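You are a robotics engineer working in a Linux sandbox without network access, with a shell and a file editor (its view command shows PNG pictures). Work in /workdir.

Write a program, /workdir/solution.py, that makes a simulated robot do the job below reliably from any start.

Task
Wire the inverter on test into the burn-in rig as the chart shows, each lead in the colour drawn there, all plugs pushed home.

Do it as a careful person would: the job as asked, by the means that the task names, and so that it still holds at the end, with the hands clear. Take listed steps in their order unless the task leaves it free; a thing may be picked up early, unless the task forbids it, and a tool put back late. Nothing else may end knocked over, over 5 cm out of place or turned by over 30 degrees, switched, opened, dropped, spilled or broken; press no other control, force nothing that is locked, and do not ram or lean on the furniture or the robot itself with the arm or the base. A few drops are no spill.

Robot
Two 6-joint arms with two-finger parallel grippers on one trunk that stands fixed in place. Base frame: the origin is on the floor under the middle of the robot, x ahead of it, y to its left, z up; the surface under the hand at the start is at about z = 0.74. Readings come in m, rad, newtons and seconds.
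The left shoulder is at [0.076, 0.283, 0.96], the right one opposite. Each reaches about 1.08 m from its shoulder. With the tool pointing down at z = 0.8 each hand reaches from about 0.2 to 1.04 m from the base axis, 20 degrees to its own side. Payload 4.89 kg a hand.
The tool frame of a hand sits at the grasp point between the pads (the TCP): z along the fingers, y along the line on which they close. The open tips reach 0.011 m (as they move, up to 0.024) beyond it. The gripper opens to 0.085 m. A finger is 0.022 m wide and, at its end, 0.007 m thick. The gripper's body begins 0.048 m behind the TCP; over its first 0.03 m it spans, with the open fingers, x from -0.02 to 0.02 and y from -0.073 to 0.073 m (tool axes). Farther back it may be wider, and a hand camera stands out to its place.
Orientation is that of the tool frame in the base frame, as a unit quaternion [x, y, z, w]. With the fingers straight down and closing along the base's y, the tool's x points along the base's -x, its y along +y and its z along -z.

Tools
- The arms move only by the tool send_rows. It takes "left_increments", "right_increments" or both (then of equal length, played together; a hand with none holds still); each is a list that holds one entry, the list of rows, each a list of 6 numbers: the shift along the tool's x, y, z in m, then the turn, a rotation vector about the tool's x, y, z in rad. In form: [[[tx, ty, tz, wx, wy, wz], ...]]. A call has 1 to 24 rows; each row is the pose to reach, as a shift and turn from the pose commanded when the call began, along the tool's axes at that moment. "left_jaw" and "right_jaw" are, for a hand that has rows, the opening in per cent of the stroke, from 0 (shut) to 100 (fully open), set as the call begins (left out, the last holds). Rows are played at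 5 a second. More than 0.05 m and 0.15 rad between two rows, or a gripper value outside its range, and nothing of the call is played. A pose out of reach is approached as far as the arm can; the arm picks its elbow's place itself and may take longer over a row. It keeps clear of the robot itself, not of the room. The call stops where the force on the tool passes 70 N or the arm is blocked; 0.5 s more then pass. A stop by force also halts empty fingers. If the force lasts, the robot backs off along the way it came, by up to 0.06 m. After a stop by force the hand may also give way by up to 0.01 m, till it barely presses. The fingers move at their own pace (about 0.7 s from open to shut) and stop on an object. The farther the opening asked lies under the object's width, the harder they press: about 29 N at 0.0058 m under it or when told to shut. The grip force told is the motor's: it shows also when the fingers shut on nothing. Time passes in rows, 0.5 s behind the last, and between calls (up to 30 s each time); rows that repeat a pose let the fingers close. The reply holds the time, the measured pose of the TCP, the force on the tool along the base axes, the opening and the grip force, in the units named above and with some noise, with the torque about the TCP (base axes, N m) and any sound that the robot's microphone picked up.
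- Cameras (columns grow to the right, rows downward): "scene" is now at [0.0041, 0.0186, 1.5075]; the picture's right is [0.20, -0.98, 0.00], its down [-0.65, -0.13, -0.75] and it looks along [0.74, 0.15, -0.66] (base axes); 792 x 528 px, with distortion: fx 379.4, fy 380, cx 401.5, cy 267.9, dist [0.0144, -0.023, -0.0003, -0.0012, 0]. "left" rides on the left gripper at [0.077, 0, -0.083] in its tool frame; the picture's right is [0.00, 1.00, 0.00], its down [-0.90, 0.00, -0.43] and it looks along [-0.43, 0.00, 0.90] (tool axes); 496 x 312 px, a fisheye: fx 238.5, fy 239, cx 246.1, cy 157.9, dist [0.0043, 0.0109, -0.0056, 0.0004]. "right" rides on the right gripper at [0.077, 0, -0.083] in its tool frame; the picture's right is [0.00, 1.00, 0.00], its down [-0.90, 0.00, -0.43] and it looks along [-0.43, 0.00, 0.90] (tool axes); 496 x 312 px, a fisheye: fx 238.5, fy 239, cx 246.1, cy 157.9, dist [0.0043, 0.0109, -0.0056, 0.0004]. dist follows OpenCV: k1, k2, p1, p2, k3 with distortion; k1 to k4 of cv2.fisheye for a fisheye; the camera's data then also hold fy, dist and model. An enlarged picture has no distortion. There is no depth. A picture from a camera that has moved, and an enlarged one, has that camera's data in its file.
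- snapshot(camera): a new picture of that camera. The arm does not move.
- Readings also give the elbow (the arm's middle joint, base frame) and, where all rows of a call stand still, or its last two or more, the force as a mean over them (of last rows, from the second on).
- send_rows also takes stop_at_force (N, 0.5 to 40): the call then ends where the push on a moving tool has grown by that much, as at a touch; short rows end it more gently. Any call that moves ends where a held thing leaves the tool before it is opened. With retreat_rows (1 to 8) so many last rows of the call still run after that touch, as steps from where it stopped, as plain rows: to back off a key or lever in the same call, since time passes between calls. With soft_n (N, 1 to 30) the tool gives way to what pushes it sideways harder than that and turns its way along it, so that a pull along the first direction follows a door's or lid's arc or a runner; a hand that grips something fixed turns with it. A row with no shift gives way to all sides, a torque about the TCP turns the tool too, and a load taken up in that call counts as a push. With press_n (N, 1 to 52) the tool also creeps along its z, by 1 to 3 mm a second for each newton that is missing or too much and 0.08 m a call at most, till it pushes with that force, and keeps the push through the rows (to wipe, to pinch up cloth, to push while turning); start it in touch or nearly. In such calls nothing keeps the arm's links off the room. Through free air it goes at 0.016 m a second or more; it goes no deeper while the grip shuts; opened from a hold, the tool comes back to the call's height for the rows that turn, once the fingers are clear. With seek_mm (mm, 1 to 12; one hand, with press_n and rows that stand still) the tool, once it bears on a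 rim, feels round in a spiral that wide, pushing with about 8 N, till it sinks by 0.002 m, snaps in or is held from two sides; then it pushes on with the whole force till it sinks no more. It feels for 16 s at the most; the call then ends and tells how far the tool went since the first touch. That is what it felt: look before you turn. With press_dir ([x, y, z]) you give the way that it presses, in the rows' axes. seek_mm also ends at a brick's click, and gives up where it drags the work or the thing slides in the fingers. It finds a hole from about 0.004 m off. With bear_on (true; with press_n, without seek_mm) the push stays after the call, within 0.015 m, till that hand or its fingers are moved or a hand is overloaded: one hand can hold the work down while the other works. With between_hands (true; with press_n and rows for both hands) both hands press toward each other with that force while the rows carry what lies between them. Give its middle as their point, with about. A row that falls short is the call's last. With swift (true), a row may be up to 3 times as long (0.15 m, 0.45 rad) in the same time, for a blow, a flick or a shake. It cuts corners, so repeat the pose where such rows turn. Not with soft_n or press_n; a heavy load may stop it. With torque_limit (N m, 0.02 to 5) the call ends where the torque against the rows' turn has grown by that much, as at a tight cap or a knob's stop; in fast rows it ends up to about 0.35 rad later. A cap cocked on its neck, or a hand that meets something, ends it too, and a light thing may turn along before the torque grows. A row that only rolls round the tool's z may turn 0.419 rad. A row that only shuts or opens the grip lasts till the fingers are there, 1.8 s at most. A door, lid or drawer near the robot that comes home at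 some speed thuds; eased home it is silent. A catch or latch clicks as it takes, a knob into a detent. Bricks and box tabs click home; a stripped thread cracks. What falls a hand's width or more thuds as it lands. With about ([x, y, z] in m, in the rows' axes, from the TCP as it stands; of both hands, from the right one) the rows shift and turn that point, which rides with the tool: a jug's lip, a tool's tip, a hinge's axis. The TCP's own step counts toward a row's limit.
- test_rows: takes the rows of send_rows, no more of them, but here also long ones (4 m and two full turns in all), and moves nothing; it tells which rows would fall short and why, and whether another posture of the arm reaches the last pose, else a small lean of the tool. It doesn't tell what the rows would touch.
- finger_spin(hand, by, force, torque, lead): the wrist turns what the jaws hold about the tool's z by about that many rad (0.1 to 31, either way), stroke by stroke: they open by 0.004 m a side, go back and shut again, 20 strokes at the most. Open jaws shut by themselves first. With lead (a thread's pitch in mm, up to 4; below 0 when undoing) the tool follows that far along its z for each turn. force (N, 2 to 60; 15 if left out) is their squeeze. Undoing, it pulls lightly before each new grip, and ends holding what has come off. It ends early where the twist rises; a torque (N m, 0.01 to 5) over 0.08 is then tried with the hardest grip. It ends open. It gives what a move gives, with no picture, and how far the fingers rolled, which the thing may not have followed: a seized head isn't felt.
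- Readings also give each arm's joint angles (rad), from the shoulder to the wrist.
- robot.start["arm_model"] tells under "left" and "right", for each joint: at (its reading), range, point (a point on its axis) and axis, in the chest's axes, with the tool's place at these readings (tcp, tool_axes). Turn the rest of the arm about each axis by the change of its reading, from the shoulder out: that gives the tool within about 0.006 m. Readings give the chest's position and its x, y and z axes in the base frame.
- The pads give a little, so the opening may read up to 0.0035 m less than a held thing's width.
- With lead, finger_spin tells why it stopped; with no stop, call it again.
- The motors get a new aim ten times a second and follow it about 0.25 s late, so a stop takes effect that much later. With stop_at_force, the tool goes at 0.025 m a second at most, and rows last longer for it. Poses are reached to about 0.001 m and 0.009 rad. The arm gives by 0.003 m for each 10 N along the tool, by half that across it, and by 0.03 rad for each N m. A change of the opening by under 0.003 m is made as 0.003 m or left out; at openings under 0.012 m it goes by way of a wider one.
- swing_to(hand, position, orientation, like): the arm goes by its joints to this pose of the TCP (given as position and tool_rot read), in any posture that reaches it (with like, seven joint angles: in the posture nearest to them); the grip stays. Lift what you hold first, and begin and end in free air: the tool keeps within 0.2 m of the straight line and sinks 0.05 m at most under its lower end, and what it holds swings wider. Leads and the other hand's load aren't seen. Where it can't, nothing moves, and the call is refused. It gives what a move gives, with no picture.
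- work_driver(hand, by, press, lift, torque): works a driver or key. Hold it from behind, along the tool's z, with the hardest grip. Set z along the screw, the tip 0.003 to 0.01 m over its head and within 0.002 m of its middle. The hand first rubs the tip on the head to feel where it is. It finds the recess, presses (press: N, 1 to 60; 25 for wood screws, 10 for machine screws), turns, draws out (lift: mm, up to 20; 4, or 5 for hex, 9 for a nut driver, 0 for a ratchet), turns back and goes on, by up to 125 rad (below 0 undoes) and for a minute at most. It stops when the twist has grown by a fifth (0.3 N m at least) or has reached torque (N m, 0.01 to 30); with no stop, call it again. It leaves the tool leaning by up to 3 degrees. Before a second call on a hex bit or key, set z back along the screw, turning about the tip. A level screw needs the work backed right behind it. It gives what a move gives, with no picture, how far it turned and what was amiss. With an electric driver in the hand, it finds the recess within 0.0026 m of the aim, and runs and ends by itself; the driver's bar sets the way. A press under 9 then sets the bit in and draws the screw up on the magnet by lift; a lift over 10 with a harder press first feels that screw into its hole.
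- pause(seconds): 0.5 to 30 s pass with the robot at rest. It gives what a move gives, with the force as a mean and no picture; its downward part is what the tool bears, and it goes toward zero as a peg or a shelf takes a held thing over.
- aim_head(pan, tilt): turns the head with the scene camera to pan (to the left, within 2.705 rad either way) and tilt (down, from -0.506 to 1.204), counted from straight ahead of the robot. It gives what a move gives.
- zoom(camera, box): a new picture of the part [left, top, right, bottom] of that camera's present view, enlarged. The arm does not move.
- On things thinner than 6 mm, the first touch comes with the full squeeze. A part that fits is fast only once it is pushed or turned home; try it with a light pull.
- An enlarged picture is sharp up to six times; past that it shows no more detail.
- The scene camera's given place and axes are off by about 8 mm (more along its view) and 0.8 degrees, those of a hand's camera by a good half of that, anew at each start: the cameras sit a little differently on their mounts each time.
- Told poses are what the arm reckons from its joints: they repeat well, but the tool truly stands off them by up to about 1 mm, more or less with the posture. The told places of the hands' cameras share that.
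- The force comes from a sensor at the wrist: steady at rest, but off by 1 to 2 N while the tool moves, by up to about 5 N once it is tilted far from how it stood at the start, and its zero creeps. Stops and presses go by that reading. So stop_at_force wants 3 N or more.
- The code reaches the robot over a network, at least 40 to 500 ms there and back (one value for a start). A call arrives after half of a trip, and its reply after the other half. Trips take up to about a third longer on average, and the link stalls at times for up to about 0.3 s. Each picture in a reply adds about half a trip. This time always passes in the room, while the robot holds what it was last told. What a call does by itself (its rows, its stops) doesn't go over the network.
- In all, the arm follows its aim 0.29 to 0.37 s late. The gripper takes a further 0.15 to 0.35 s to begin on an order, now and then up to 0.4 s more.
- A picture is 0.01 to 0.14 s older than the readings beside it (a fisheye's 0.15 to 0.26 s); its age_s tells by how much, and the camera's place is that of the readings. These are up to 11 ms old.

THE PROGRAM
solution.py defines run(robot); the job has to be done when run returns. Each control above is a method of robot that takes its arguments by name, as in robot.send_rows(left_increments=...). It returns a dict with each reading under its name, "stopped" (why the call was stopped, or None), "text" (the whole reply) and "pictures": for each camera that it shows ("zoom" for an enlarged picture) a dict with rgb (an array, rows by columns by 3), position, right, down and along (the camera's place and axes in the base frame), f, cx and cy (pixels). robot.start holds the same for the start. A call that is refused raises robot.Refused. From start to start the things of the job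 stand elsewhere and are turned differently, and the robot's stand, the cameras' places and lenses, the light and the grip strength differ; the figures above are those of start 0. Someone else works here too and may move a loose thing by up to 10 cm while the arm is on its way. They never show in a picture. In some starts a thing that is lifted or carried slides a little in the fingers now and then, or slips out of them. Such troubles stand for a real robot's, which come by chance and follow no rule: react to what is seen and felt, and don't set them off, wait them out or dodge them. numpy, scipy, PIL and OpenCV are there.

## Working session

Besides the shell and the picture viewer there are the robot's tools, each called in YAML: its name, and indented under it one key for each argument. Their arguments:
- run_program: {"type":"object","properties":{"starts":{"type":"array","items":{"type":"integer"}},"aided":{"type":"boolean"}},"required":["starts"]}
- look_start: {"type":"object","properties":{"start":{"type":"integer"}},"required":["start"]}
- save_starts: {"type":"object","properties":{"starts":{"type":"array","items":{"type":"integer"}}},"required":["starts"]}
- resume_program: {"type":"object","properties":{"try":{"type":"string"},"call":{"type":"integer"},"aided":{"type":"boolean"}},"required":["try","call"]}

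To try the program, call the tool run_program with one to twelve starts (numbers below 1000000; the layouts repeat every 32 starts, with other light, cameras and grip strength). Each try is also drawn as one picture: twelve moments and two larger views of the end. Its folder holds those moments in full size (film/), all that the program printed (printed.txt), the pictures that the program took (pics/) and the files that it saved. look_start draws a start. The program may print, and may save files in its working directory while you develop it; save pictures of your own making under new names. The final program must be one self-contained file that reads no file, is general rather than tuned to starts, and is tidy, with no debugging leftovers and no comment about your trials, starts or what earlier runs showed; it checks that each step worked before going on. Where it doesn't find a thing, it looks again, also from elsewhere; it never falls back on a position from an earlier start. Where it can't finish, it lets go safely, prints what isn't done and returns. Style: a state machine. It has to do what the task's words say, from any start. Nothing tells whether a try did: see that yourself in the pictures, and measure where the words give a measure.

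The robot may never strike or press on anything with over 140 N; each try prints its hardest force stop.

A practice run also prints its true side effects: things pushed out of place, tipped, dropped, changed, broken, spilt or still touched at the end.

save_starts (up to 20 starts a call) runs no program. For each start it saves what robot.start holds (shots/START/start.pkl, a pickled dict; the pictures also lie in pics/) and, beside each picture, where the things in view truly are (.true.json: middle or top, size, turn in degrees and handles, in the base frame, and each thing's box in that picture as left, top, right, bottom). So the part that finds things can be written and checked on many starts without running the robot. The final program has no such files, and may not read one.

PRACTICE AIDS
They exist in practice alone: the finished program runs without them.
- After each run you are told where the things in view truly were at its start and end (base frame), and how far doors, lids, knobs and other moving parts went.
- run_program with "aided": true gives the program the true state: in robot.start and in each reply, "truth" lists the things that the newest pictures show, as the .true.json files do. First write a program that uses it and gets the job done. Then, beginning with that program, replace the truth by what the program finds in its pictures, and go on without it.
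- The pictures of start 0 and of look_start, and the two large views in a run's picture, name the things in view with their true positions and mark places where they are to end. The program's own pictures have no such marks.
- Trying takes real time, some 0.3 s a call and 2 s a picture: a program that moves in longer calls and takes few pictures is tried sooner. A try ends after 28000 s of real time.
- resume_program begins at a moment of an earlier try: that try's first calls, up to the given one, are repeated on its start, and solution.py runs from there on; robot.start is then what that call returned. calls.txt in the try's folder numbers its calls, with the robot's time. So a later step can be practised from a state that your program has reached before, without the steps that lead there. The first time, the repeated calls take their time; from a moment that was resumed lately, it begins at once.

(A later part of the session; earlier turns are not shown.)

run_program:
  starts: [66,67,68,72,73,74,75,77,78,80,81,95]

```text
start 66: the program ran to its end; ended at 1173 s after 442 calls; force stops 0; side effects: none; picture: runs/028_start66/film.png
truly, at the start (base frame, m): red test lead middle [0.565, 0.265, 0.743]; red banana plug middle [0.667, 0.317, 0.746], turned -79.0 degrees; red banana plug middle [0.679, 0.254, 0.746], turned -79.0 degrees; black test lead middle [0.619, 0.126, 0.743]; black banana plug middle [0.721, 0.177, 0.746], turned -80.0 degrees; black banana plug middle [0.733, 0.114, 0.746], turned -80.0 degrees; red test lead middle [0.611, -0.01, 0.743]; red banana plug middle [0.718, 0.031, 0.746], turned -85.0 degrees; red banana plug middle [0.724, -0.033, 0.746], turned -85.0 degrees; brown test lead middle [0.616,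 -0.192, 0.743]; brown banana plug middle [0.733, -0.201, 0.746], turned -118.0 degrees; brown banana plug middle [0.703, -0.257, 0.746], turned -118.0 degrees; blue test lead middle [0.569, -0.105, 0.743]; blue banana plug middle [0.682, -0.085, 0.746], turned -96.0 degrees; blue banana plug middle [0.676, -0.149, 0.746], turned -96.0 degrees; green test lead middle [0.613, -0.371, 0.743]
truly, at the end (base frame, m): red test lead middle [0.665, 0.205, 0.761]; red banana plug middle [0.771, 0.274, 0.782], turned -90.0 degrees; red banana plug middle [0.771, 0.133, 0.782], turned -90.0 degrees; black test lead middle [0.674, 0.118, 0.763]; black banana plug middle [0.771, 0.224, 0.782], turned -90.0 degrees; black banana plug middle [0.771, 0.011, 0.782], turned -90.0 degrees; red test lead middle [0.664, 0.024, 0.761]; red banana plug middle [0.771, 0.085, 0.782], turned -90.0 degrees; red banana plug middle [0.771, -0.035, 0.782], turned -90.0 degrees; brown test lead middle [0.669, -0.195, 0.761]; brown banana plug middle [0.771, -0.101, 0.782], turned -90.0 degrees; brown banana plug middle [0.771, -0.271, 0.782], turned -90.0 degrees; blue test lead middle [0.668, -0.232, 0.764]; blue banana plug middle [0.771, -0.147, 0.782], turned -90.0 degrees; blue banana plug middle [0.771, -0.321, 0.782], turned -89.0 degrees; green test lead middle [0.669, -0.283, 0.762]
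load N: no room to grip the plug, drawing it clear
load N: no room to grip the plug, drawing it clear
All six leads are in.

start 67: the program ran to its end; ended at 1226 s after 467 calls; force stops 0; side effects: none; picture: runs/028_start67/film.png
truly, at the start (base frame, m): red test lead middle [0.601, 0.242, 0.743]; red banana plug middle [0.693, 0.31, 0.746], turned -71.0 degrees; red banana plug middle [0.715, 0.25, 0.746], turned -72.0 degrees; black test lead middle [0.546, 0.149, 0.743]; black banana plug middle [0.661, 0.141, 0.746], turned -104.0 degrees; black banana plug middle [0.641, 0.1, 0.746], turned -103.0 degrees; red test lead middle [0.616, -0.004, 0.743]; red banana plug middle [0.714, 0.056, 0.746], turned -75.0 degrees; red banana plug middle [0.731, -0.006, 0.746], turned -75.0 degrees; brown test lead middle [0.558, -0.184, 0.744]; brown banana plug middle [0.669, -0.207, 0.746], turned -117.0 degrees; brown banana plug middle [0.642, -0.263, 0.746], turned -120.0 degrees; blue test lead middle [0.576, -0.107, 0.744]; blue banana plug middle [0.681, -0.059, 0.746], turned -80.0 degrees; blue banana plug middle [0.689, -0.123, 0.746], turned -84.0 degrees; green test lead middle [0.544, -0.398, 0.743]
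truly, at the end (base frame, m): red test lead middle [0.666, 0.202, 0.761]; red banana plug middle [0.771, 0.274, 0.782], turned -90.0 degrees; red banana plug middle [0.771, 0.133, 0.782], turned -90.0 degrees; black test lead middle [0.674, 0.118, 0.764]; black banana plug middle [0.771, 0.224, 0.782], turned -90.0 degrees; black banana plug middle [0.771, 0.011, 0.782], turned -90.0 degrees; red test lead middle [0.665, 0.025, 0.761]; red banana plug middle [0.771, 0.085, 0.782], turned -90.0 degrees; red banana plug middle [0.771, -0.035, 0.782], turned -90.0 degrees; brown test lead middle [0.669, -0.183, 0.76]; brown banana plug middle [0.771, -0.101, 0.782], turned -90.0 degrees; brown banana plug middle [0.771, -0.271, 0.782], turned -90.0 degrees; blue test lead middle [0.669, -0.237, 0.764]; blue banana plug middle [0.771, -0.147, 0.782], turned -90.0 degrees; blue banana plug middle [0.771, -0.321, 0.782], turned -90.0 degrees; green test lead middle [0.669, -0.283, 0.762]
load N: no room to grip the plug, drawing it clear
load N: no room to grip the plug, drawing it clear
load N: no room to grip the plug, drawing it clear
All six leads are in.

start 68: the program ran to its end; ended at 1893 s after 688 calls; force stops 0; side effects: none; picture: runs/028_start68/film.png
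truly, at the start (base frame, m): red test lead middle [0.619, 0.316, 0.743]; red banana plug middle [0.733, 0.327, 0.746], turned -101.0 degrees; red banana plug middle [0.721, 0.264, 0.746], turned -101.0 degrees; black test lead middle [0.547, 0.102, 0.744]; black banana plug middle [0.651, 0.148, 0.746], turned -86.0 degrees; black banana plug middle [0.661, 0.086, 0.746], turned -82.0 degrees; red test lead middle [0.587, 0.023, 0.744]; red banana plug middle [0.706, 0.04, 0.746], turned -94.0 degrees; red banana plug middle [0.686, -0.02, 0.746], turned -94.0 degrees; brown test lead middle [0.511, -0.162, 0.745]; brown banana plug middle [0.624, -0.122, 0.746], turned -86.0 degrees; brown banana plug middle [0.617, -0.187, 0.746], turned -84.0 degrees; blue test lead middle [0.643, -0.102, 0.743]; blue banana plug middle [0.756, -0.122, 0.746], turned -116.0 degrees; blue banana plug middle [0.728, -0.179, 0.746], turned -116.0 degrees; green test lead middle [0.557, -0.249, 0.744]
truly, at the end (base frame, m): red test lead middle [0.666, 0.191, 0.761]; red banana plug middle [0.771, 0.273, 0.782], turned -89.0 degrees; red banana plug middle [0.771, 0.133, 0.782], turned -90.0 degrees; black test lead middle [0.676, 0.114, 0.76]; black banana plug middle [0.771, 0.224, 0.782], turned -90.0 degrees; black banana plug middle [0.771, 0.011, 0.782], turned -90.0 degrees; red test lead middle [0.62, 0.028, 0.758]; red banana plug middle [0.488, -0.043, 0.744], turned -36.0 degrees; red banana plug middle [0.771, -0.035, 0.782], turned 89.0 degrees; brown test lead middle [0.701, -0.207, 0.771]; brown banana plug middle [0.771, -0.101, 0.782], turned -90.0 degrees; brown banana plug middle [0.771, -0.271, 0.782], turned -90.0 degrees; blue test lead middle [0.677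, -0.211, 0.759]; blue banana plug middle [0.771, -0.147, 0.782], turned -90.0 degrees; blue banana plug middle [0.771, -0.321, 0.782], turned -90.0 degrees; green test lead middle [0.671, -0.29, 0.759]
ammeter OUT: no room to grip the plug, drawing it clear
ammeter OUT: no room to grip the plug, drawing it clear
ammeter OUT: no room to grip the plug, drawing it clear
ammeter OUT: no room to grip the plug, drawing it clear
ammeter IN: the plug is not quite home
ammeter OUT: no room to grip the plug, drawing it clear
ammeter OUT: no room to grip the plug, drawing it clear
ammeter OUT: no room to grip the plug, drawing it clear
ammeter OUT: no room to grip the plug, drawing it clear
ammeter OUT: no room to grip the plug, drawing it clear
ammeter IN: the plug is not quite home
ammeter OUT: no room to grip the plug, drawing it clear
ammeter OUT: a cable hangs on the hand
load L: no room to grip the plug, drawing it clear
load L: no room to grip the plug, drawing it clear
load L: a cable hangs on the hand
load L: a cable hangs on the hand
Not plugged home: ammeter OUT

start 72: the program ran to its end; ended at 1169 s after 468 calls; force stops 0; side effects: none; picture: runs/028_start72/film.png
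truly, at the start (base frame, m): red test lead middle [0.528, 0.242, 0.742]; red banana plug middle [0.637, 0.28, 0.746], turned -87.0 degrees; red banana plug middle [0.64, 0.217, 0.746], turned -87.0 degrees; black test lead middle [0.593, 0.079, 0.744]; black banana plug middle [0.672, 0.159, 0.746], turned -65.0 degrees; black banana plug middle [0.71, 0.101, 0.746], turned -63.0 degrees; red test lead middle [0.589, 0.06, 0.745]; red banana plug middle [0.705, 0.042, 0.746], turned -117.0 degrees; red banana plug middle [0.67, -0.02, 0.746], turned -118.0 degrees; brown test lead middle [0.558, -0.254, 0.743]; brown banana plug middle [0.665, -0.211, 0.746], turned -84.0 degrees; brown banana plug middle [0.671, -0.274, 0.746], turned -84.0 degrees; blue test lead middle [0.59, -0.148, 0.743]; blue banana plug middle [0.679, -0.076, 0.746], turned -67.0 degrees; blue banana plug middle [0.704, -0.135, 0.746], turned -67.0 degrees; green test lead middle [0.562, -0.376, 0.743]
truly, at the end (base frame, m): red test lead middle [0.666, 0.203, 0.761]; red banana plug middle [0.771, 0.274, 0.782], turned -90.0 degrees; red banana plug middle [0.771, 0.133, 0.782], turned -90.0 degrees; black test lead middle [0.675, 0.122, 0.762]; black banana plug middle [0.771, 0.224, 0.782], turned -90.0 degrees; black banana plug middle [0.771, 0.011, 0.782], turned -90.0 degrees; red test lead middle [0.665, 0.024, 0.76]; red banana plug middle [0.771, 0.085, 0.781], turned -91.0 degrees; red banana plug middle [0.771, -0.035, 0.782], turned -90.0 degrees; brown test lead middle [0.671, -0.199, 0.76]; brown banana plug middle [0.771, -0.101, 0.782], turned -89.0 degrees; brown banana plug middle [0.771, -0.271, 0.782], turned -90.0 degrees; blue test lead middle [0.67, -0.223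, 0.762]; blue banana plug middle [0.771, -0.147, 0.782], turned -90.0 degrees; blue banana plug middle [0.771, -0.321, 0.782], turned -90.0 degrees; green test lead middle [0.67, -0.293, 0.761]
inverter N: the plug is not quite home
ammeter OUT: no room to grip the plug, drawing it clear
ammeter OUT: the plug has turned in the fingers
All six leads are in.

start 73: the program ran to its end; ended at 1293 s after 460 calls; force stops 0; side effects: none; picture: runs/028_start73/film.png
truly, at the start (base frame, m): red test lead middle [0.602, 0.253, 0.743]; red banana plug middle [0.715, 0.237, 0.746], turned -114.0 degrees; red banana plug middle [0.689, 0.179, 0.746], turned -114.0 degrees; black test lead middle [0.634, 0.048, 0.743]; black banana plug middle [0.729, 0.112, 0.746], turned -72.0 degrees; black banana plug middle [0.749, 0.051, 0.746], turned -72.0 degrees; red test lead middle [0.683, -0.048, 0.743]; red banana plug middle [0.797, -0.03, 0.746], turned -97.0 degrees; red banana plug middle [0.788, -0.093, 0.746], turned -97.0 degrees; brown test lead middle [0.654, -0.345, 0.743]; brown banana plug middle [0.743, -0.273, 0.746], turned -67.0 degrees; brown banana plug middle [0.768, -0.331, 0.746], turned -67.0 degrees; blue test lead middle [0.668, -0.191, 0.743]; blue banana plug middle [0.774, -0.148, 0.746], turned -84.0 degrees; blue banana plug middle [0.781, -0.211, 0.746], turned -84.0 degrees; green test lead middle [0.664, -0.492, 0.743]
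truly, at the end (base frame, m): red test lead middle [0.715, 0.155, 0.761]; red banana plug middle [0.821, 0.224, 0.782], turned -90.0 degrees; red banana plug middle [0.821, 0.083, 0.782], turned -90.0 degrees; black test lead middle [0.725, 0.069, 0.761]; black banana plug middle [0.821, 0.174, 0.782], turned -90.0 degrees; black banana plug middle [0.821, -0.039, 0.782], turned -90.0 degrees; red test lead middle [0.716, -0.019, 0.761]; red banana plug middle [0.821, 0.035, 0.782], turned -90.0 degrees; red banana plug middle [0.821, -0.085, 0.782], turned -90.0 degrees; brown test lead middle [0.721, -0.25, 0.761]; brown banana plug middle [0.821, -0.151, 0.782], turned -90.0 degrees; brown banana plug middle [0.821, -0.321, 0.782], turned -90.0 degrees; blue test lead middle [0.72, -0.273, 0.762]; blue banana plug middle [0.821, -0.197, 0.782], turned -90.0 degrees; blue banana plug middle [0.821, -0.371, 0.782], turned -91.0 degrees; green test lead middle [0.718, -0.331, 0.766]
ammeter OUT: no room to grip the plug, drawing it clear
ammeter OUT: no room to grip the plug, drawing it clear
load EARTH: no room to grip the plug, drawing it clear
All six leads are in.

start 74: the program ran to its end; ended at 1258 s after 454 calls; force stops 0; side effects: none; picture: runs/028_start74/film.png
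truly, at the start (base frame, m): red test lead middle [0.488, 0.299, 0.74]; red banana plug middle [0.597, 0.333, 0.746], turned -89.0 degrees; red banana plug middle [0.599, 0.27, 0.746], turned -89.0 degrees; black test lead middle [0.546, 0.127, 0.743]; black banana plug middle [0.63, 0.205, 0.746], turned -63.0 degrees; black banana plug middle [0.658, 0.148, 0.746], turned -63.0 degrees; red test lead middle [0.622, 0.033, 0.744]; red banana plug middle [0.739, 0.086, 0.746], turned -76.0 degrees; red banana plug middle [0.72, 0.025, 0.746], turned -74.0 degrees; brown test lead middle [0.579, -0.126, 0.745]; brown banana plug middle [0.689, -0.158, 0.746], turned -118.0 degrees; brown banana plug middle [0.655, -0.21, 0.746], turned -124.0 degrees; blue test lead middle [0.618, -0.059, 0.744]; blue banana plug middle [0.709, -0.028, 0.746], turned -94.0 degrees; blue banana plug middle [0.745, -0.085, 0.746], turned -91.0 degrees; green test lead middle [0.627, -0.39, 0.743]
truly, at the end (base frame, m): red test lead middle [0.666, 0.255, 0.761]; red banana plug middle [0.771, 0.324, 0.782], turned -90.0 degrees; red banana plug middle [0.771, 0.183, 0.782], turned -90.0 degrees; black test lead middle [0.675, 0.167, 0.76]; black banana plug middle [0.771, 0.274, 0.782], turned -90.0 degrees; black banana plug middle [0.771, 0.061, 0.782], turned -90.0 degrees; red test lead middle [0.686, 0.034, 0.764]; red banana plug middle [0.771, 0.135, 0.782], turned -89.0 degrees; red banana plug middle [0.771, 0.015, 0.782], turned -90.0 degrees; brown test lead middle [0.669, -0.138, 0.762]; brown banana plug middle [0.771, -0.051, 0.782], turned -90.0 degrees; brown banana plug middle [0.771, -0.221, 0.782], turned -90.0 degrees; blue test lead middle [0.697, -0.14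, 0.773]; blue banana plug middle [0.771, -0.097, 0.782], turned -90.0 degrees; blue banana plug middle [0.771, -0.271, 0.782], turned -90.0 degrees; green test lead middle [0.669, -0.233, 0.761]
load EARTH: no room to grip the plug, drawing it clear
ammeter OUT: no room to grip the plug, drawing it clear
load N: no room to grip the plug, drawing it clear
All six leads are in.

start 75: the program ran to its end; ended at 1016 s after 410 calls; force stops 0; side effects: none; picture: runs/028_start75/film.png
truly, at the start (base frame, m): red test lead middle [0.676, 0.295, 0.743]; red banana plug middle [0.788, 0.318, 0.746], turned -95.0 degrees; red banana plug middle [0.783, 0.254, 0.746], turned -95.0 degrees; black test lead middle [0.641, 0.188, 0.743]; black banana plug middle [0.752, 0.159, 0.746], turned -121.0 degrees; black banana plug middle [0.719, 0.104, 0.746], turned -121.0 degrees; red test lead middle [0.687, 0.044, 0.743]; red banana plug middle [0.8, 0.066, 0.746], turned -95.0 degrees; red banana plug middle [0.795, 0.003, 0.746], turned -95.0 degrees; brown test lead middle [0.701, -0.267, 0.744]; brown banana plug middle [0.805, -0.235, 0.746], turned -93.0 degrees; brown banana plug middle [0.815, -0.293, 0.746], turned -88.0 degrees; blue test lead middle [0.729, -0.176, 0.744]; blue banana plug middle [0.84, -0.12, 0.746], turned -77.0 degrees; blue banana plug middle [0.833, -0.183, 0.746], turned -73.0 degrees; green test lead middle [0.691, -0.418, 0.743]
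truly, at the end (base frame, m): red test lead middle [0.766, 0.202, 0.761]; red banana plug middle [0.871, 0.274, 0.782], turned -90.0 degrees; red banana plug middle [0.871, 0.133, 0.782], turned -90.0 degrees; black test lead middle [0.774, 0.118, 0.764]; black banana plug middle [0.871, 0.224, 0.782], turned -90.0 degrees; black banana plug middle [0.871, 0.011, 0.782], turned -90.0 degrees; red test lead middle [0.765, 0.027, 0.761]; red banana plug middle [0.871, 0.085, 0.782], turned -90.0 degrees; red banana plug middle [0.871, -0.035, 0.782], turned -90.0 degrees; brown test lead middle [0.769, -0.188, 0.761]; brown banana plug middle [0.871, -0.101, 0.782], turned -90.0 degrees; brown banana plug middle [0.871, -0.271, 0.782], turned -90.0 degrees; blue test lead middle [0.768, -0.234, 0.762]; blue banana plug middle [0.871, -0.147, 0.782], turned -90.0 degrees; blue banana plug middle [0.871, -0.321, 0.782], turned -90.0 degrees; green test lead middle [0.768, -0.282, 0.763]
All six leads are in.

start 77: the program ran to its end; ended at 1058 s after 422 calls; force stops 0; side effects: none; picture: runs/028_start77/film.png
truly, at the start (base frame, m): red test lead middle [0.645, 0.41, 0.743]; red banana plug middle [0.757, 0.384, 0.746], turned -119.0 degrees; red banana plug middle [0.726, 0.328, 0.746], turned -119.0 degrees; black test lead middle [0.585, 0.206, 0.744]; black banana plug middle [0.674, 0.27, 0.746], turned -68.0 degrees; black banana plug middle [0.699, 0.229, 0.746], turned -72.0 degrees; red test lead middle [0.638, 0.144, 0.743]; red banana plug middle [0.752, 0.135, 0.746], turned -113.0 degrees; red banana plug middle [0.73, 0.074, 0.746], turned -110.0 degrees; brown test lead middle [0.574, -0.091, 0.743]; brown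 banana plug middle [0.666, -0.021, 0.746], turned -67.0 degrees; brown banana plug middle [0.687, -0.08, 0.746], turned -68.0 degrees; blue test lead middle [0.657, -0.04, 0.743]; blue banana plug middle [0.751, 0.026, 0.746], turned -71.0 degrees; blue banana plug middle [0.772, -0.034, 0.746], turned -71.0 degrees; green test lead middle [0.645, -0.293, 0.743]
truly, at the end (base frame, m): red test lead middle [0.715, 0.304, 0.76]; red banana plug middle [0.821, 0.374, 0.782], turned -90.0 degrees; red banana plug middle [0.821, 0.233, 0.782], turned -90.0 degrees; black test lead middle [0.724, 0.218, 0.763]; black banana plug middle [0.821, 0.324, 0.782], turned -90.0 degrees; black banana plug middle [0.821, 0.111, 0.782], turned -90.0 degrees; red test lead middle [0.714, 0.123, 0.761]; red banana plug middle [0.821, 0.185, 0.782], turned -90.0 degrees; red banana plug middle [0.821, 0.065, 0.782], turned -90.0 degrees; brown test lead middle [0.72, -0.099, 0.763]; brown banana plug middle [0.821, -0.001, 0.782], turned -89.0 degrees; brown banana plug middle [0.821, -0.171, 0.782], turned -90.0 degrees; blue test lead middle [0.72, -0.12, 0.764]; blue banana plug middle [0.821, -0.047, 0.782], turned -90.0 degrees; blue banana plug middle [0.821, -0.221, 0.782], turned -91.0 degrees; green test lead middle [0.719, -0.182, 0.76]
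load L: no room to grip the plug, drawing it clear
All six leads are in.

start 78: the program ran to its end; ended at 1057 s after 417 calls; force stops 0; side effects: none; picture: runs/028_start78/film.png
truly, at the start (base frame, m): red test lead middle [0.633, 0.358, 0.743]; red banana plug middle [0.748, 0.36, 0.746], turned -105.0 degrees; red banana plug middle [0.731, 0.298, 0.746], turned -105.0 degrees; black test lead middle [0.647, 0.227, 0.743]; black banana plug middle [0.761, 0.237, 0.746], turned -101.0 degrees; black banana plug middle [0.749, 0.174, 0.746], turned -101.0 degrees; red test lead middle [0.65, 0.021, 0.744]; red banana plug middle [0.735, 0.098, 0.746], turned -63.0 degrees; red banana plug middle [0.763, 0.04, 0.746], turned -64.0 degrees; brown test lead middle [0.629, -0.16, 0.743]; brown banana plug middle [0.744, -0.151, 0.746], turned -102.0 degrees; brown banana plug middle [0.73, -0.214, 0.746], turned -102.0 degrees; blue test lead middle [0.66, -0.036, 0.744]; blue banana plug middle [0.773, -0.012, 0.746], turned -92.0 degrees; blue banana plug middle [0.768, -0.076, 0.746], turned -94.0 degrees; green test lead middle [0.561, -0.267, 0.742]
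truly, at the end (base frame, m): red test lead middle [0.716, 0.252, 0.761]; red banana plug middle [0.821, 0.324, 0.782], turned -90.0 degrees; red banana plug middle [0.821, 0.183, 0.782], turned -90.0 degrees; black test lead middle [0.724, 0.169, 0.764]; black banana plug middle [0.821, 0.274, 0.782], turned -90.0 degrees; black banana plug middle [0.821, 0.061, 0.782], turned -90.0 degrees; red test lead middle [0.716, 0.065, 0.76]; red banana plug middle [0.821, 0.135, 0.782], turned -90.0 degrees; red banana plug middle [0.821, 0.015, 0.782], turned -90.0 degrees; brown test lead middle [0.729, -0.131, 0.758]; brown banana plug middle [0.821, -0.051, 0.782], turned -90.0 degrees; brown banana plug middle [0.821, -0.221, 0.782], turned -90.0 degrees; blue test lead middle [0.723, -0.182, 0.762]; blue banana plug middle [0.821, -0.097, 0.782], turned -90.0 degrees; blue banana plug middle [0.821, -0.271, 0.782], turned -90.0 degrees; green test lead middle [0.719, -0.233, 0.761]
inverter N: no room to grip the plug, drawing it clear
All six leads are in.

start 80: the program ran to its end; ended at 1099 s after 463 calls; force stops 0; side effects: none; picture: runs/028_start80/film.png
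truly, at the start (base frame, m): red test lead middle [0.566, 0.268, 0.743]; red banana plug middle [0.675, 0.302, 0.746], turned -89.0 degrees; red banana plug middle [0.677, 0.238, 0.746], turned -89.0 degrees; black test lead middle [0.614, 0.039, 0.744]; black banana plug middle [0.712, 0.082, 0.746], turned -85.0 degrees; black banana plug middle [0.734, 0.021, 0.746], turned -88.0 degrees; red test lead middle [0.607, 0.02, 0.743]; red banana plug middle [0.718, 0.051, 0.746], turned -90.0 degrees; red banana plug middle [0.716, -0.013, 0.746], turned -90.0 degrees; brown test lead middle [0.634, -0.171, 0.744]; brown banana plug middle [0.742, -0.21, 0.746], turned -126.0 degrees; brown banana plug middle [0.704, -0.261, 0.746], turned -127.0 degrees; blue test lead middle [0.641, -0.085, 0.743]; blue banana plug middle [0.755, -0.07, 0.746], turned -98.0 degrees; blue banana plug middle [0.744, -0.126, 0.746], turned -98.0 degrees; green test lead middle [0.599, -0.421, 0.743]
truly, at the end (base frame, m): red test lead middle [0.666, 0.204, 0.761]; red banana plug middle [0.771, 0.274, 0.782], turned -90.0 degrees; red banana plug middle [0.771, 0.133, 0.782], turned -90.0 degrees; black test lead middle [0.674, 0.117, 0.766]; black banana plug middle [0.771, 0.224, 0.782], turned -90.0 degrees; black banana plug middle [0.771, 0.011, 0.782], turned -90.0 degrees; red test lead middle [0.664, 0.024, 0.761]; red banana plug middle [0.771, 0.085, 0.782], turned -90.0 degrees; red banana plug middle [0.771, -0.035, 0.782], turned -90.0 degrees; brown test lead middle [0.671, -0.199, 0.762]; brown banana plug middle [0.771, -0.101, 0.782], turned -90.0 degrees; brown banana plug middle [0.771, -0.271, 0.782], turned -90.0 degrees; blue test lead middle [0.67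, -0.222, 0.763]; blue banana plug middle [0.771, -0.147, 0.782], turned -90.0 degrees; blue banana plug middle [0.771, -0.321, 0.782], turned -90.0 degrees; green test lead middle [0.668, -0.281, 0.764]
inverter DC-: the plug is not quite home
inverter N: no room to grip the plug, drawing it clear
inverter L: no room to grip the plug, drawing it clear
All six leads are in.

start 81: the program ran to its end; ended at 1385 s after 497 calls; force stops 0; side effects: none; picture: runs/028_start81/film.png
truly, at the start (base frame, m): red test lead middle [0.683, 0.362, 0.744]; red banana plug middle [0.777, 0.43, 0.746], turned -71.0 degrees; red banana plug middle [0.797, 0.369, 0.746], turned -71.0 degrees; black test lead middle [0.683, 0.292, 0.744]; black banana plug middle [0.792, 0.325, 0.746], turned -86.0 degrees; black banana plug middle [0.794, 0.264, 0.746], turned -88.0 degrees; red test lead middle [0.674, 0.19, 0.743]; red banana plug middle [0.786, 0.214, 0.746], turned -94.0 degrees; red banana plug middle [0.782, 0.15, 0.746], turned -94.0 degrees; brown test lead middle [0.633, 0.046, 0.742]; brown banana plug middle [0.747, 0.034, 0.746], turned -112.0 degrees; brown banana plug middle [0.723, -0.025, 0.746], turned -112.0 degrees; blue test lead middle [0.74, 0.019, 0.744]; blue banana plug middle [0.845, 0.038, 0.746], turned -85.0 degrees; blue banana plug middle [0.85, -0.026, 0.746], turned -85.0 degrees; green test lead middle [0.659, -0.152, 0.743]
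truly, at the end (base frame, m): red test lead middle [0.765, 0.354, 0.761]; red banana plug middle [0.871, 0.424, 0.782], turned -90.0 degrees; red banana plug middle [0.87, 0.283, 0.782], turned -90.0 degrees; black test lead middle [0.775, 0.269, 0.761]; black banana plug middle [0.871, 0.374, 0.782], turned -90.0 degrees; black banana plug middle [0.871, 0.161, 0.782], turned -90.0 degrees; red test lead middle [0.764, 0.174, 0.761]; red banana plug middle [0.871, 0.235, 0.782], turned -90.0 degrees; red banana plug middle [0.871, 0.115, 0.782], turned -90.0 degrees; brown test lead middle [0.768, -0.036, 0.762]; brown banana plug middle [0.871, 0.049, 0.782], turned -90.0 degrees; brown banana plug middle [0.871, -0.121, 0.782], turned -90.0 degrees; blue test lead middle [0.772, -0.071, 0.76]; blue banana plug middle [0.871, 0.003, 0.782], turned -90.0 degrees; blue banana plug middle [0.871, -0.171, 0.782], turned -90.0 degrees; green test lead middle [0.77, -0.142, 0.761]
inverter DC+: the plug is not quite home
inverter EARTH: the plug is not quite home
load N: no room to grip the plug, drawing it clear
load N: the plug is not quite home
All six leads are in.

start 95: the program ran to its end; ended at 1335 s after 491 calls; force stops 0; side effects: none; picture: runs/028_start95/film.png
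truly, at the start (base frame, m): red test lead middle [0.654, 0.324, 0.744]; red banana plug middle [0.761, 0.383, 0.746], turned -75.0 degrees; red banana plug middle [0.76, 0.319, 0.746], turned -75.0 degrees; black test lead middle [0.644, 0.229, 0.744]; black banana plug middle [0.748, 0.241, 0.746], turned -105.0 degrees; black banana plug middle [0.755, 0.176, 0.746], turned -101.0 degrees; red test lead middle [0.707, 0.135, 0.743]; red banana plug middle [0.823, 0.124, 0.746], turned -115.0 degrees; red banana plug middle [0.796, 0.066, 0.746], turned -115.0 degrees; brown test lead middle [0.719, -0.13, 0.744]; brown banana plug middle [0.832, -0.149, 0.746], turned -115.0 degrees; brown banana plug middle [0.804, -0.206, 0.746], turned -116.0 degrees; blue test lead middle [0.69, -0.039, 0.744]; blue banana plug middle [0.802, 0.005, 0.746], turned -84.0 degrees; blue banana plug middle [0.797, -0.06, 0.746], turned -82.0 degrees; green test lead middle [0.649, -0.339, 0.743]
truly, at the end (base frame, m): red test lead middle [0.806, 0.21, 0.779]; red banana plug middle [0.871, 0.324, 0.782], turned -90.0 degrees; red banana plug middle [0.871, 0.183, 0.782], turned -90.0 degrees; black test lead middle [0.78, 0.183, 0.763]; black banana plug middle [0.871, 0.274, 0.782], turned -90.0 degrees; black banana plug middle [0.871, 0.061, 0.782], turned -90.0 degrees; red test lead middle [0.765, 0.071, 0.761]; red banana plug middle [0.871, 0.135, 0.782], turned -90.0 degrees; red banana plug middle [0.871, 0.015, 0.782], turned -90.0 degrees; brown test lead middle [0.769, -0.137, 0.76]; brown banana plug middle [0.871, -0.051, 0.782], turned -90.0 degrees; brown banana plug middle [0.871, -0.221, 0.782], turned -90.0 degrees; blue test lead middle [0.768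, -0.184, 0.763]; blue banana plug middle [0.871, -0.097, 0.782], turned -90.0 degrees; blue banana plug middle [0.871, -0.271, 0.782], turned -90.0 degrees; green test lead middle [0.769, -0.232, 0.762]
inverter L: no room to grip the plug, drawing it clear
load N: no room to grip the plug, drawing it clear
supply -: the plug slipped out of the fingers
ammeter IN: no room to grip the plug, drawing it clear
ammeter IN: no room to grip the plug, drawing it clear
All six leads are in.
```

View /workdir/runs/028_start68/film.png

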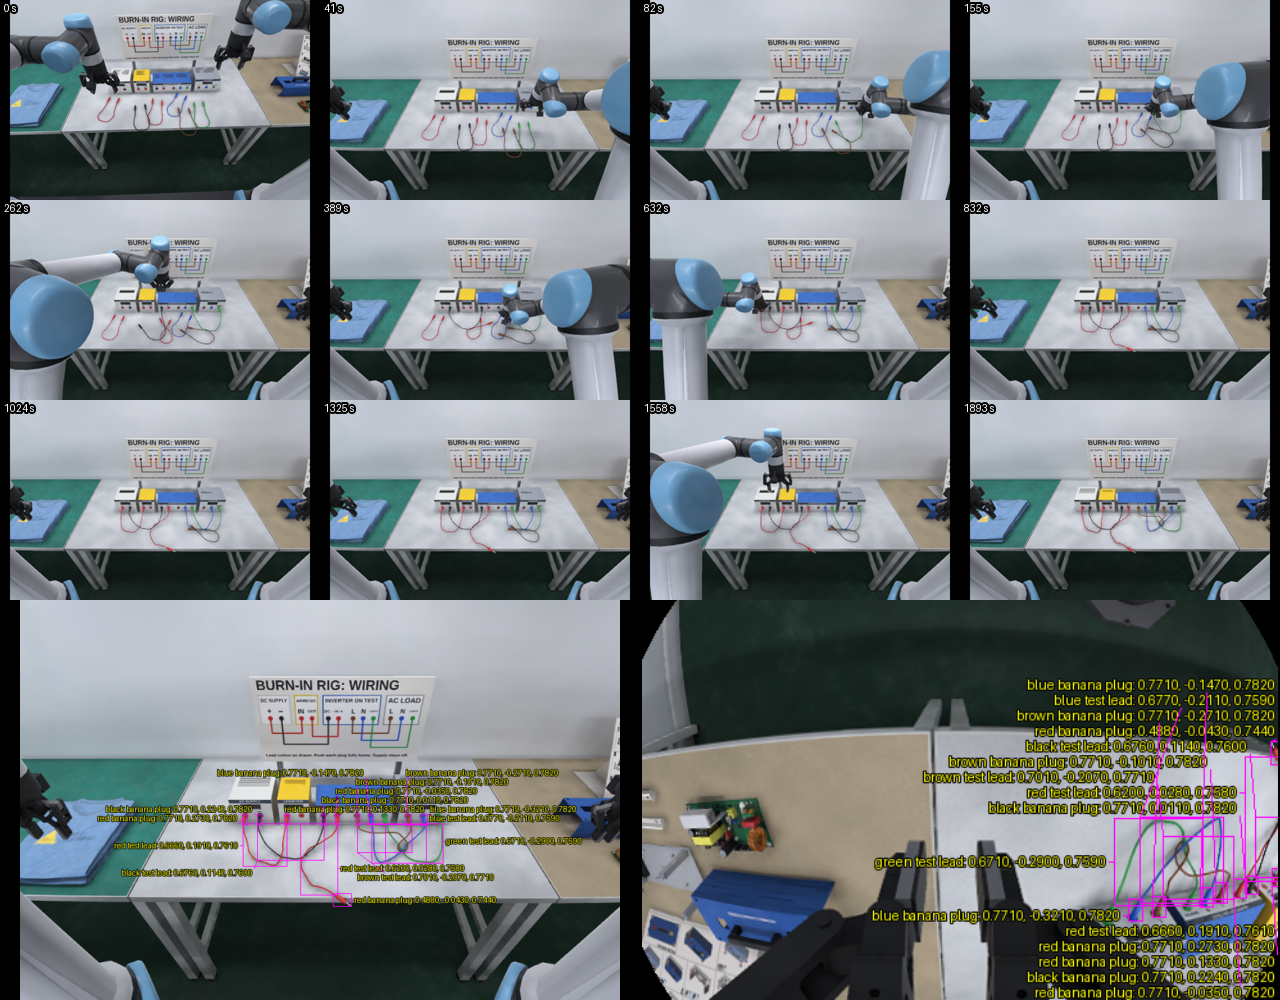

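```bash
cd /workdir && ls runs/028_start68 && ls runs/028_start68/pics | wc -l && ls runs/028_start68/pics | grep png | tr '\n' ' ' && cat zl.py recal.py
```

```text
calls.txt
film
film.png
pics
printed.txt
solution.py
324
000_left.png 000_right.png 000_scene.png 005_scene.png 006_zoom.png 010_zoom.png 013_zoom.png 017_zoom.png 020_zoom.png 025_zoom.png 031_zoom.png 034_zoom.png 038_zoom.png 041_zoom.png 046_zoom.png 048_zoom.png 049_zoom.png 051_zoom.png 055_zoom.png 058_zoom.png 067_zoom.png 088_zoom.png 089_zoom.png 090_zoom.png 094_zoom.png 097_zoom.png 106_zoom.png 126_zoom.png 127_zoom.png 128_zoom.png 131_zoom.png 135_zoom.png 142_zoom.png 162_zoom.png 163_zoom.png 164_zoom.png 167_zoom.png 170_zoom.png 177_zoom.png 198_zoom.png 199_zoom.png 200_zoom.png 203_zoom.png 206_zoom.png 214_zoom.png 230_zoom.png 231_zoom.png 232_zoom.png 235_zoom.png 238_zoom.png 245_zoom.png 264_zoom.png 265_zoom.png 266_zoom.png 270_zoom.png 273_zoom.png 279_zoom.png 297_zoom.png 298_zoom.png 299_zoom.png 302_zoom.png 305_zoom.png 311_zoom.png 329_zoom.png 330_zoom.png 331_zoom.png 334_zoom.png 337_zoom.png 347_zoom.png 348_zoom.png 349_zoom.png 352_zoom.png 357_zoom.png 360_zoom.png 367_zoom.png 387_zoom.png 388_zoom.png 389_zoom.png 392_zoom.png 396_zoom.png 399_zoom.png 409_zoom.png 410_zoom.png 411_zoom.png 414_zoom.png 418_zoom.png 421_zoom.png 431_zoom.png 432_zoom.png 433_zoom.png 436_zoom.png 441_zoom.png 444_zoom.png 453_zoom.png 455_zoom.png 456_zoom.png 459_zoom.png 480_zoom.png 481_zoom.png 482_zoom.png 485_zoom.png 489_zoom.png 493_zoom.png 503_zoom.png 504_zoom.png 505_zoom.png 508_zoom.png 512_zoom.png 516_zoom.png 526_zoom.png 527_zoom.png 528_zoom.png 531_zoom.png 535_zoom.png 539_zoom.png 549_zoom.png 550_zoom.png 551_zoom.png 554_zoom.png 558_zoom.png 562_zoom.png 572_zoom.png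 573_zoom.png 574_zoom.png 577_zoom.png 581_zoom.png 584_zoom.png 593_zoom.png 594_zoom.png 595_zoom.png 598_zoom.png 620_zoom.png 621_zoom.png 622_zoom.png 625_zoom.png 629_zoom.png 633_zoom.png 645_zoom.png 646_zoom.png 647_zoom.png 650_zoom.png 653_zoom.png 663_zoom.png 664_zoom.png 665_zoom.png 668_zoom.png 671_zoom.png 677_zoom.png 696_zoom.png 697_zoom.png 698_zoom.png 701_zoom.png 704_zoom.png 719_zoom.png 720_zoom.png 721_zoom.png 724_zoom.png 727_zoom.png 734_zoom.png 748_zoom.png 749_zoom.png 750_zoom.png import sys
from recal import *
run=tuple(map(int,sys.argv[1].split(':'))); sc=float(sys.argv[2]); ims=[]
for k in sys.argv[3:]:
    k,*c=k.split('/'); im=byn(run,int(k))['rgb']
    if c: x0,y0,x1,y1=map(int,c[0].split(',')); im=im[y0:y1,x0:x1]
    im=cv2.resize(im,None,fx=sc,fy=sc,interpolation=cv2.INTER_AREA); cv2.putText(im,k,(3,14),0,0.5,(255,255,0),1); ims.append(im)
show(ims)
from off import *
def zooms(run):
    return sorted(glob.glob(rd(run)+'/pics/*_zoom.png'),key=lambda f:int(f.split('/')[-1].split('_')[0]))
def P(f):
    p=json.load(open(f[:-4]+'.json')); p['rgb']=np.array(Image.open(f).convert('RGB')); return p
def byn(run,n): return P(f'{rd(run)}/pics/{n:03d}_zoom.png')
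st=pickle.load(open('/workdir/shots/0/start.pkl','rb'))
def mount(name):
    pose=Pose(np.array(st[name+'_position']),Rotation.from_quat(st[name+'_tool_rot']).as_matrix()); eye=camera_pose(st['pictures'][name])
    return Pose(pose.local(eye.position),pose.axes.T@eye.axes)
def recal(run,verbose=False):
    fs=zooms(run); z=np.zeros(6)
    v=View(P(fs[0]),z); guess=Rig(np.array([0.83,0,BENCH_HEIGHT+SOCKET_HEIGHT])); ss=sight(v,guess,0.12,0.4)
    rig,_,_=adjust([ss],guess,[0.3,0.3,0.005,0.1]); out=[]; doubt=[0.03,0.03,0.005,0.05]
    for a in (0,1):
        S=[sight(View(P(f),z),rig,0.04,0.06) for f in fs[1+5*a:5+5*a]]
        _,fix,m0=adjust([s for s in S if s[1]],rig,doubt)
        v=View(P(fs[5+5*a]),fix); out.append((S,fix,m0,v))
    return rig,ss,out
if 0:
    rig,ss,out=recal((24,36)); print(rig)
    for S,fix,m0,v in out: print([list(s[1]) for s in S],fix,m0)
    print({k:v for k,v in P(zooms((24,36))[5]).items() if k!='rgb'})
    show([o[3].rgb.astype(np.uint8) for o in out])
def tool_of(view,a):
    m=mount(('left','right')[a]); axes=view.told.axes@m.axes.T
    return Pose(view.told.position-axes@m.position,axes)
def fullcal(run):
    rig,ss,out=recal(run); doubt=[0.03,0.03,0.005,0.05]; rigs=[];fixes=[]
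    for a,(S,fix,m0,v) in enumerate(out):
        axes=pointing(rig.yaw,-0.1); pose=Pose(v.told.position-axes@np.array([0.077,0,-0.083]),axes)
        r,f,_=adjust([s for s in S if s[1]],rig,doubt,[(v,pose.outer(FINGERTIP_MARK),find_fingertips(v,pose))]); rigs.append(r); fixes.append(f)
    R=Rig(np.mean([r.middle for r in rigs],0),np.mean([r.yaw for r in rigs])); _,sf,_=adjust([ss],R,[1e-5]*4)
    return R,sf,rigs,fixes
class FakeArm(Arm):
    def __init__(s,a): s.side=1-2*a; s.foot=ARM_FOOT*[1,s.side]
```

```bash
cd /workdir && python zl.py 28:68 0.6 230 264 297 329 334 337 347 387 392 396 399 409
```

```text
(no output)
```

View /workdir/v/a.png

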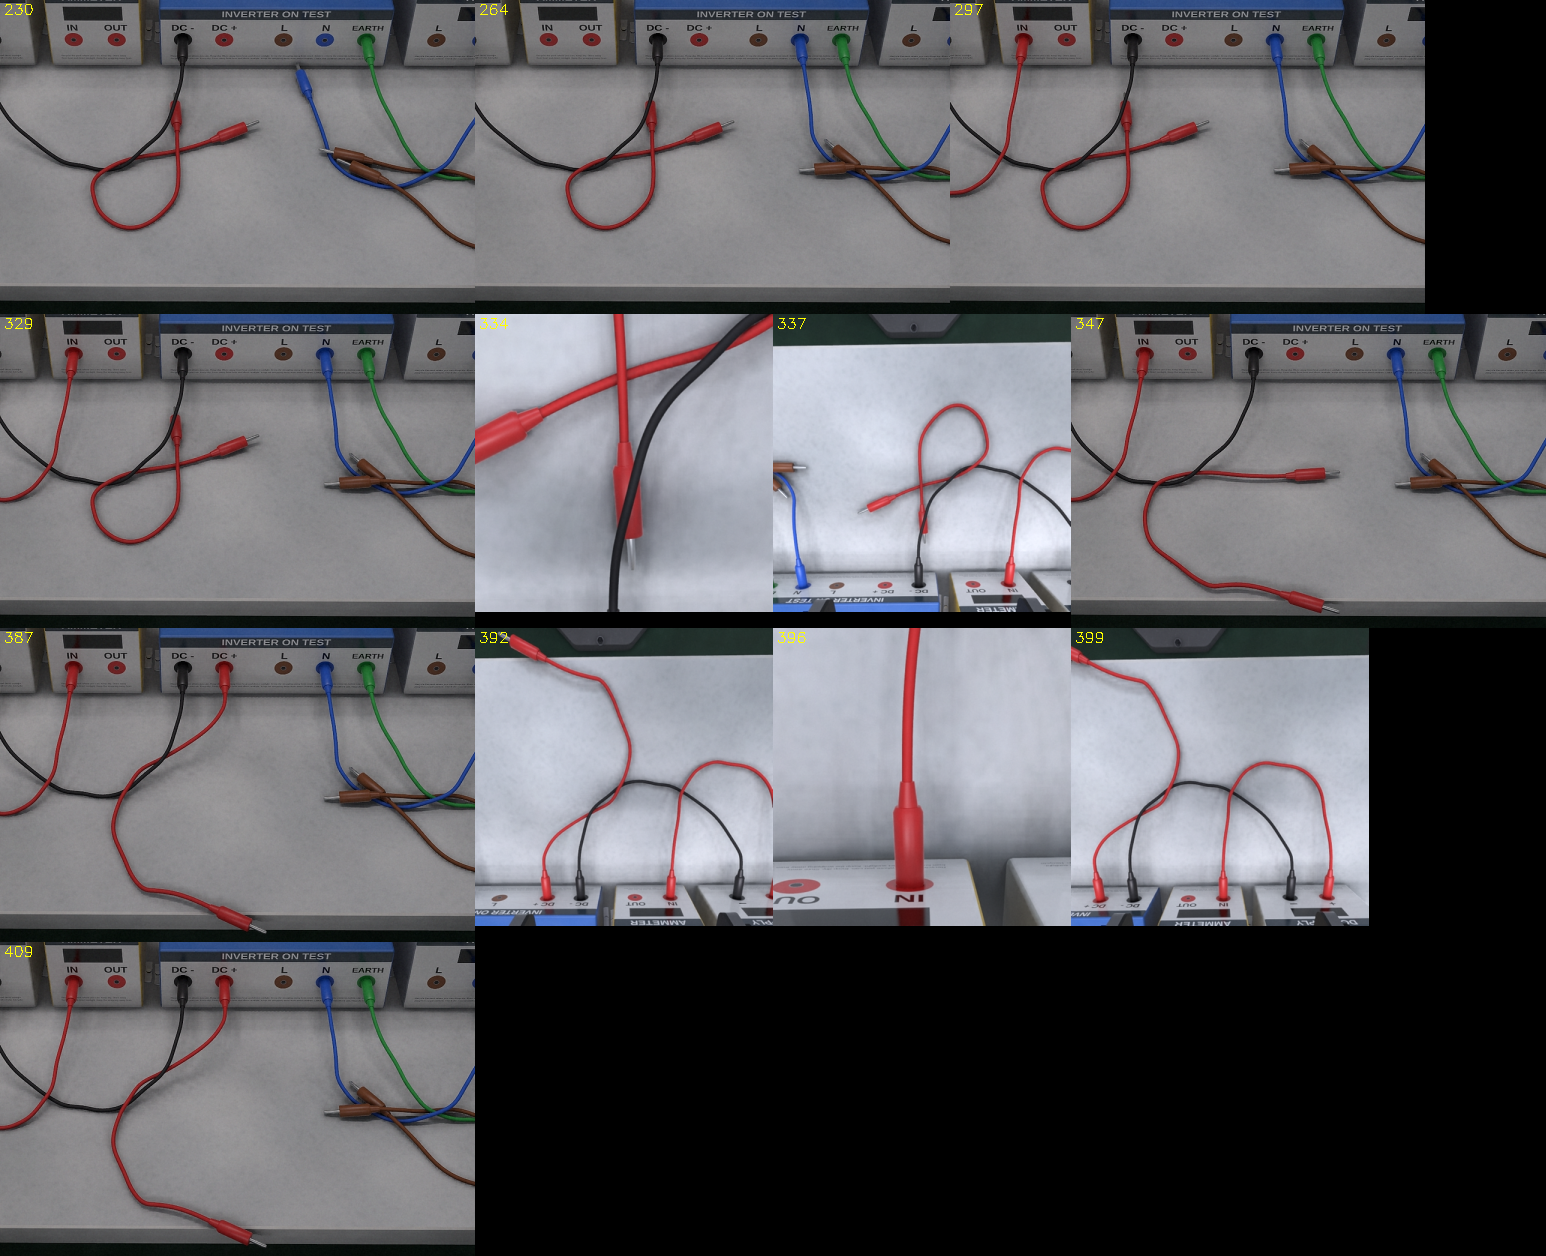

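```bash
cd /workdir && cat off.py && cat t35b.py && sed -n 330,350p runs/028_start68/calls.txt | cut -c1-260
```

```text
from core import *
import core, glob, json, pickle, time, re
from PIL import Image
np.set_printoptions(precision=4,suppress=True,linewidth=200)
def rd(run): return glob.glob(f'/workdir/runs/{run:03d}_*' if isinstance(run,int) else '/workdir/runs/%03d_start%d'%run)[0]
def zf(run,k): return sorted(glob.glob(rd(run)+'/pics/*_zoom.png'))[k]
def zp(run,k): return pic(run,zf(run,k).split('/')[-1][:-4])
def pic(run,name):
    f=f'{rd(run)}/pics/{name}' if isinstance(name,str) else f'{rd(run)}/pics/{name:03d}_zoom'
    p=json.load(open(f+'.json')); p['rgb']=np.array(Image.open(f+'.png').convert('RGB')); return p
def cal(run):
    c=np.load(rd(run)+'/cal.npz'); R=lambda a:Rig(a[:3],float(a[3]))
    return R(c['rig']),c['scene'],[R(a) for a in c['rigs']],c['fixes']
def draw(view,plug=None,reach=0.0008,scale=1,marks=(),held=False,im=None):
    if im is None: im=cv2.resize(view.rgb.astype(np.uint8),None,fx=scale,fy=scale,interpolation=cv2.INTER_CUBIC)
    def px(P): return np.rint((view.pixels(P)+0.5)*scale-0.5).astype(int)
    if plug is not None:
        P,N,_=outline(plug,view.eye,held)
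        for q in px(P): cv2.circle(im,tuple(q),1,(255,255,0),-1)
        P,N,o=plug_edges(view,plug,reach,held)
        for q in px(P+N*o[:,None]): cv2.circle(im,tuple(q),3,(0,255,255),1)
        cv2.drawMarker(im,tuple(px(plug.at(TIP))),(255,0,255),0,10,1)
    for m in marks:
        if m is not None: cv2.drawMarker(im,tuple(px(m)),(0,255,0),0,6,1)
    return im
def show(ims,W=1600,out='/workdir/v/a.png'):
    x=y=h=0;pos=[]
    for i in ims:
        if x+i.shape[1]>W and x>0:x=0;y+=h;h=0
        pos.append((x,y));x+=i.shape[1];h=max(h,i.shape[0])
    o=np.zeros((y+h,max(p[0]+i.shape[1] for p,i in zip(pos,ims)),3),np.uint8)
    for (x,y),i in zip(pos,ims): o[y:y+i.shape[0],x:x+i.shape[1]]=i
    Image.fromarray(o).save(out)
from recal import *
core.print=lambda *a:None
run=(24,35); R,sf,rigs,fixes=fullcal(run)
for n in (331,362,388,407,425,443,461,479,497,515,532,550,568,586,604):
    views=[View(byn(run,n+j),sf) for j in range(3)]; g=standing_out(views,R,7); print(n,None if g is None else round(1e3*g,1),end='; ')
330 790.8 s send_rows
331 792.2 s send_rows
332 793.3 s send_rows
333 795.1 s send_rows
334 796.6 s send_rows
335 798.0 s send_rows
336 799.7 s send_rows
337 806.3 s send_rows
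338 831.9 s send_rows
339 832.0 s zoom
340 832.2 s zoom
341 832.4 s zoom
342 837.5 s send_rows
343 838.5 s pause
344 838.7 s zoom
345 842.8 s send_rows
346 847.3 s send_rows
347 848.4 s pause
348 848.5 s zoom
349 850.4 s send_rows
350 851.5 s pause
```

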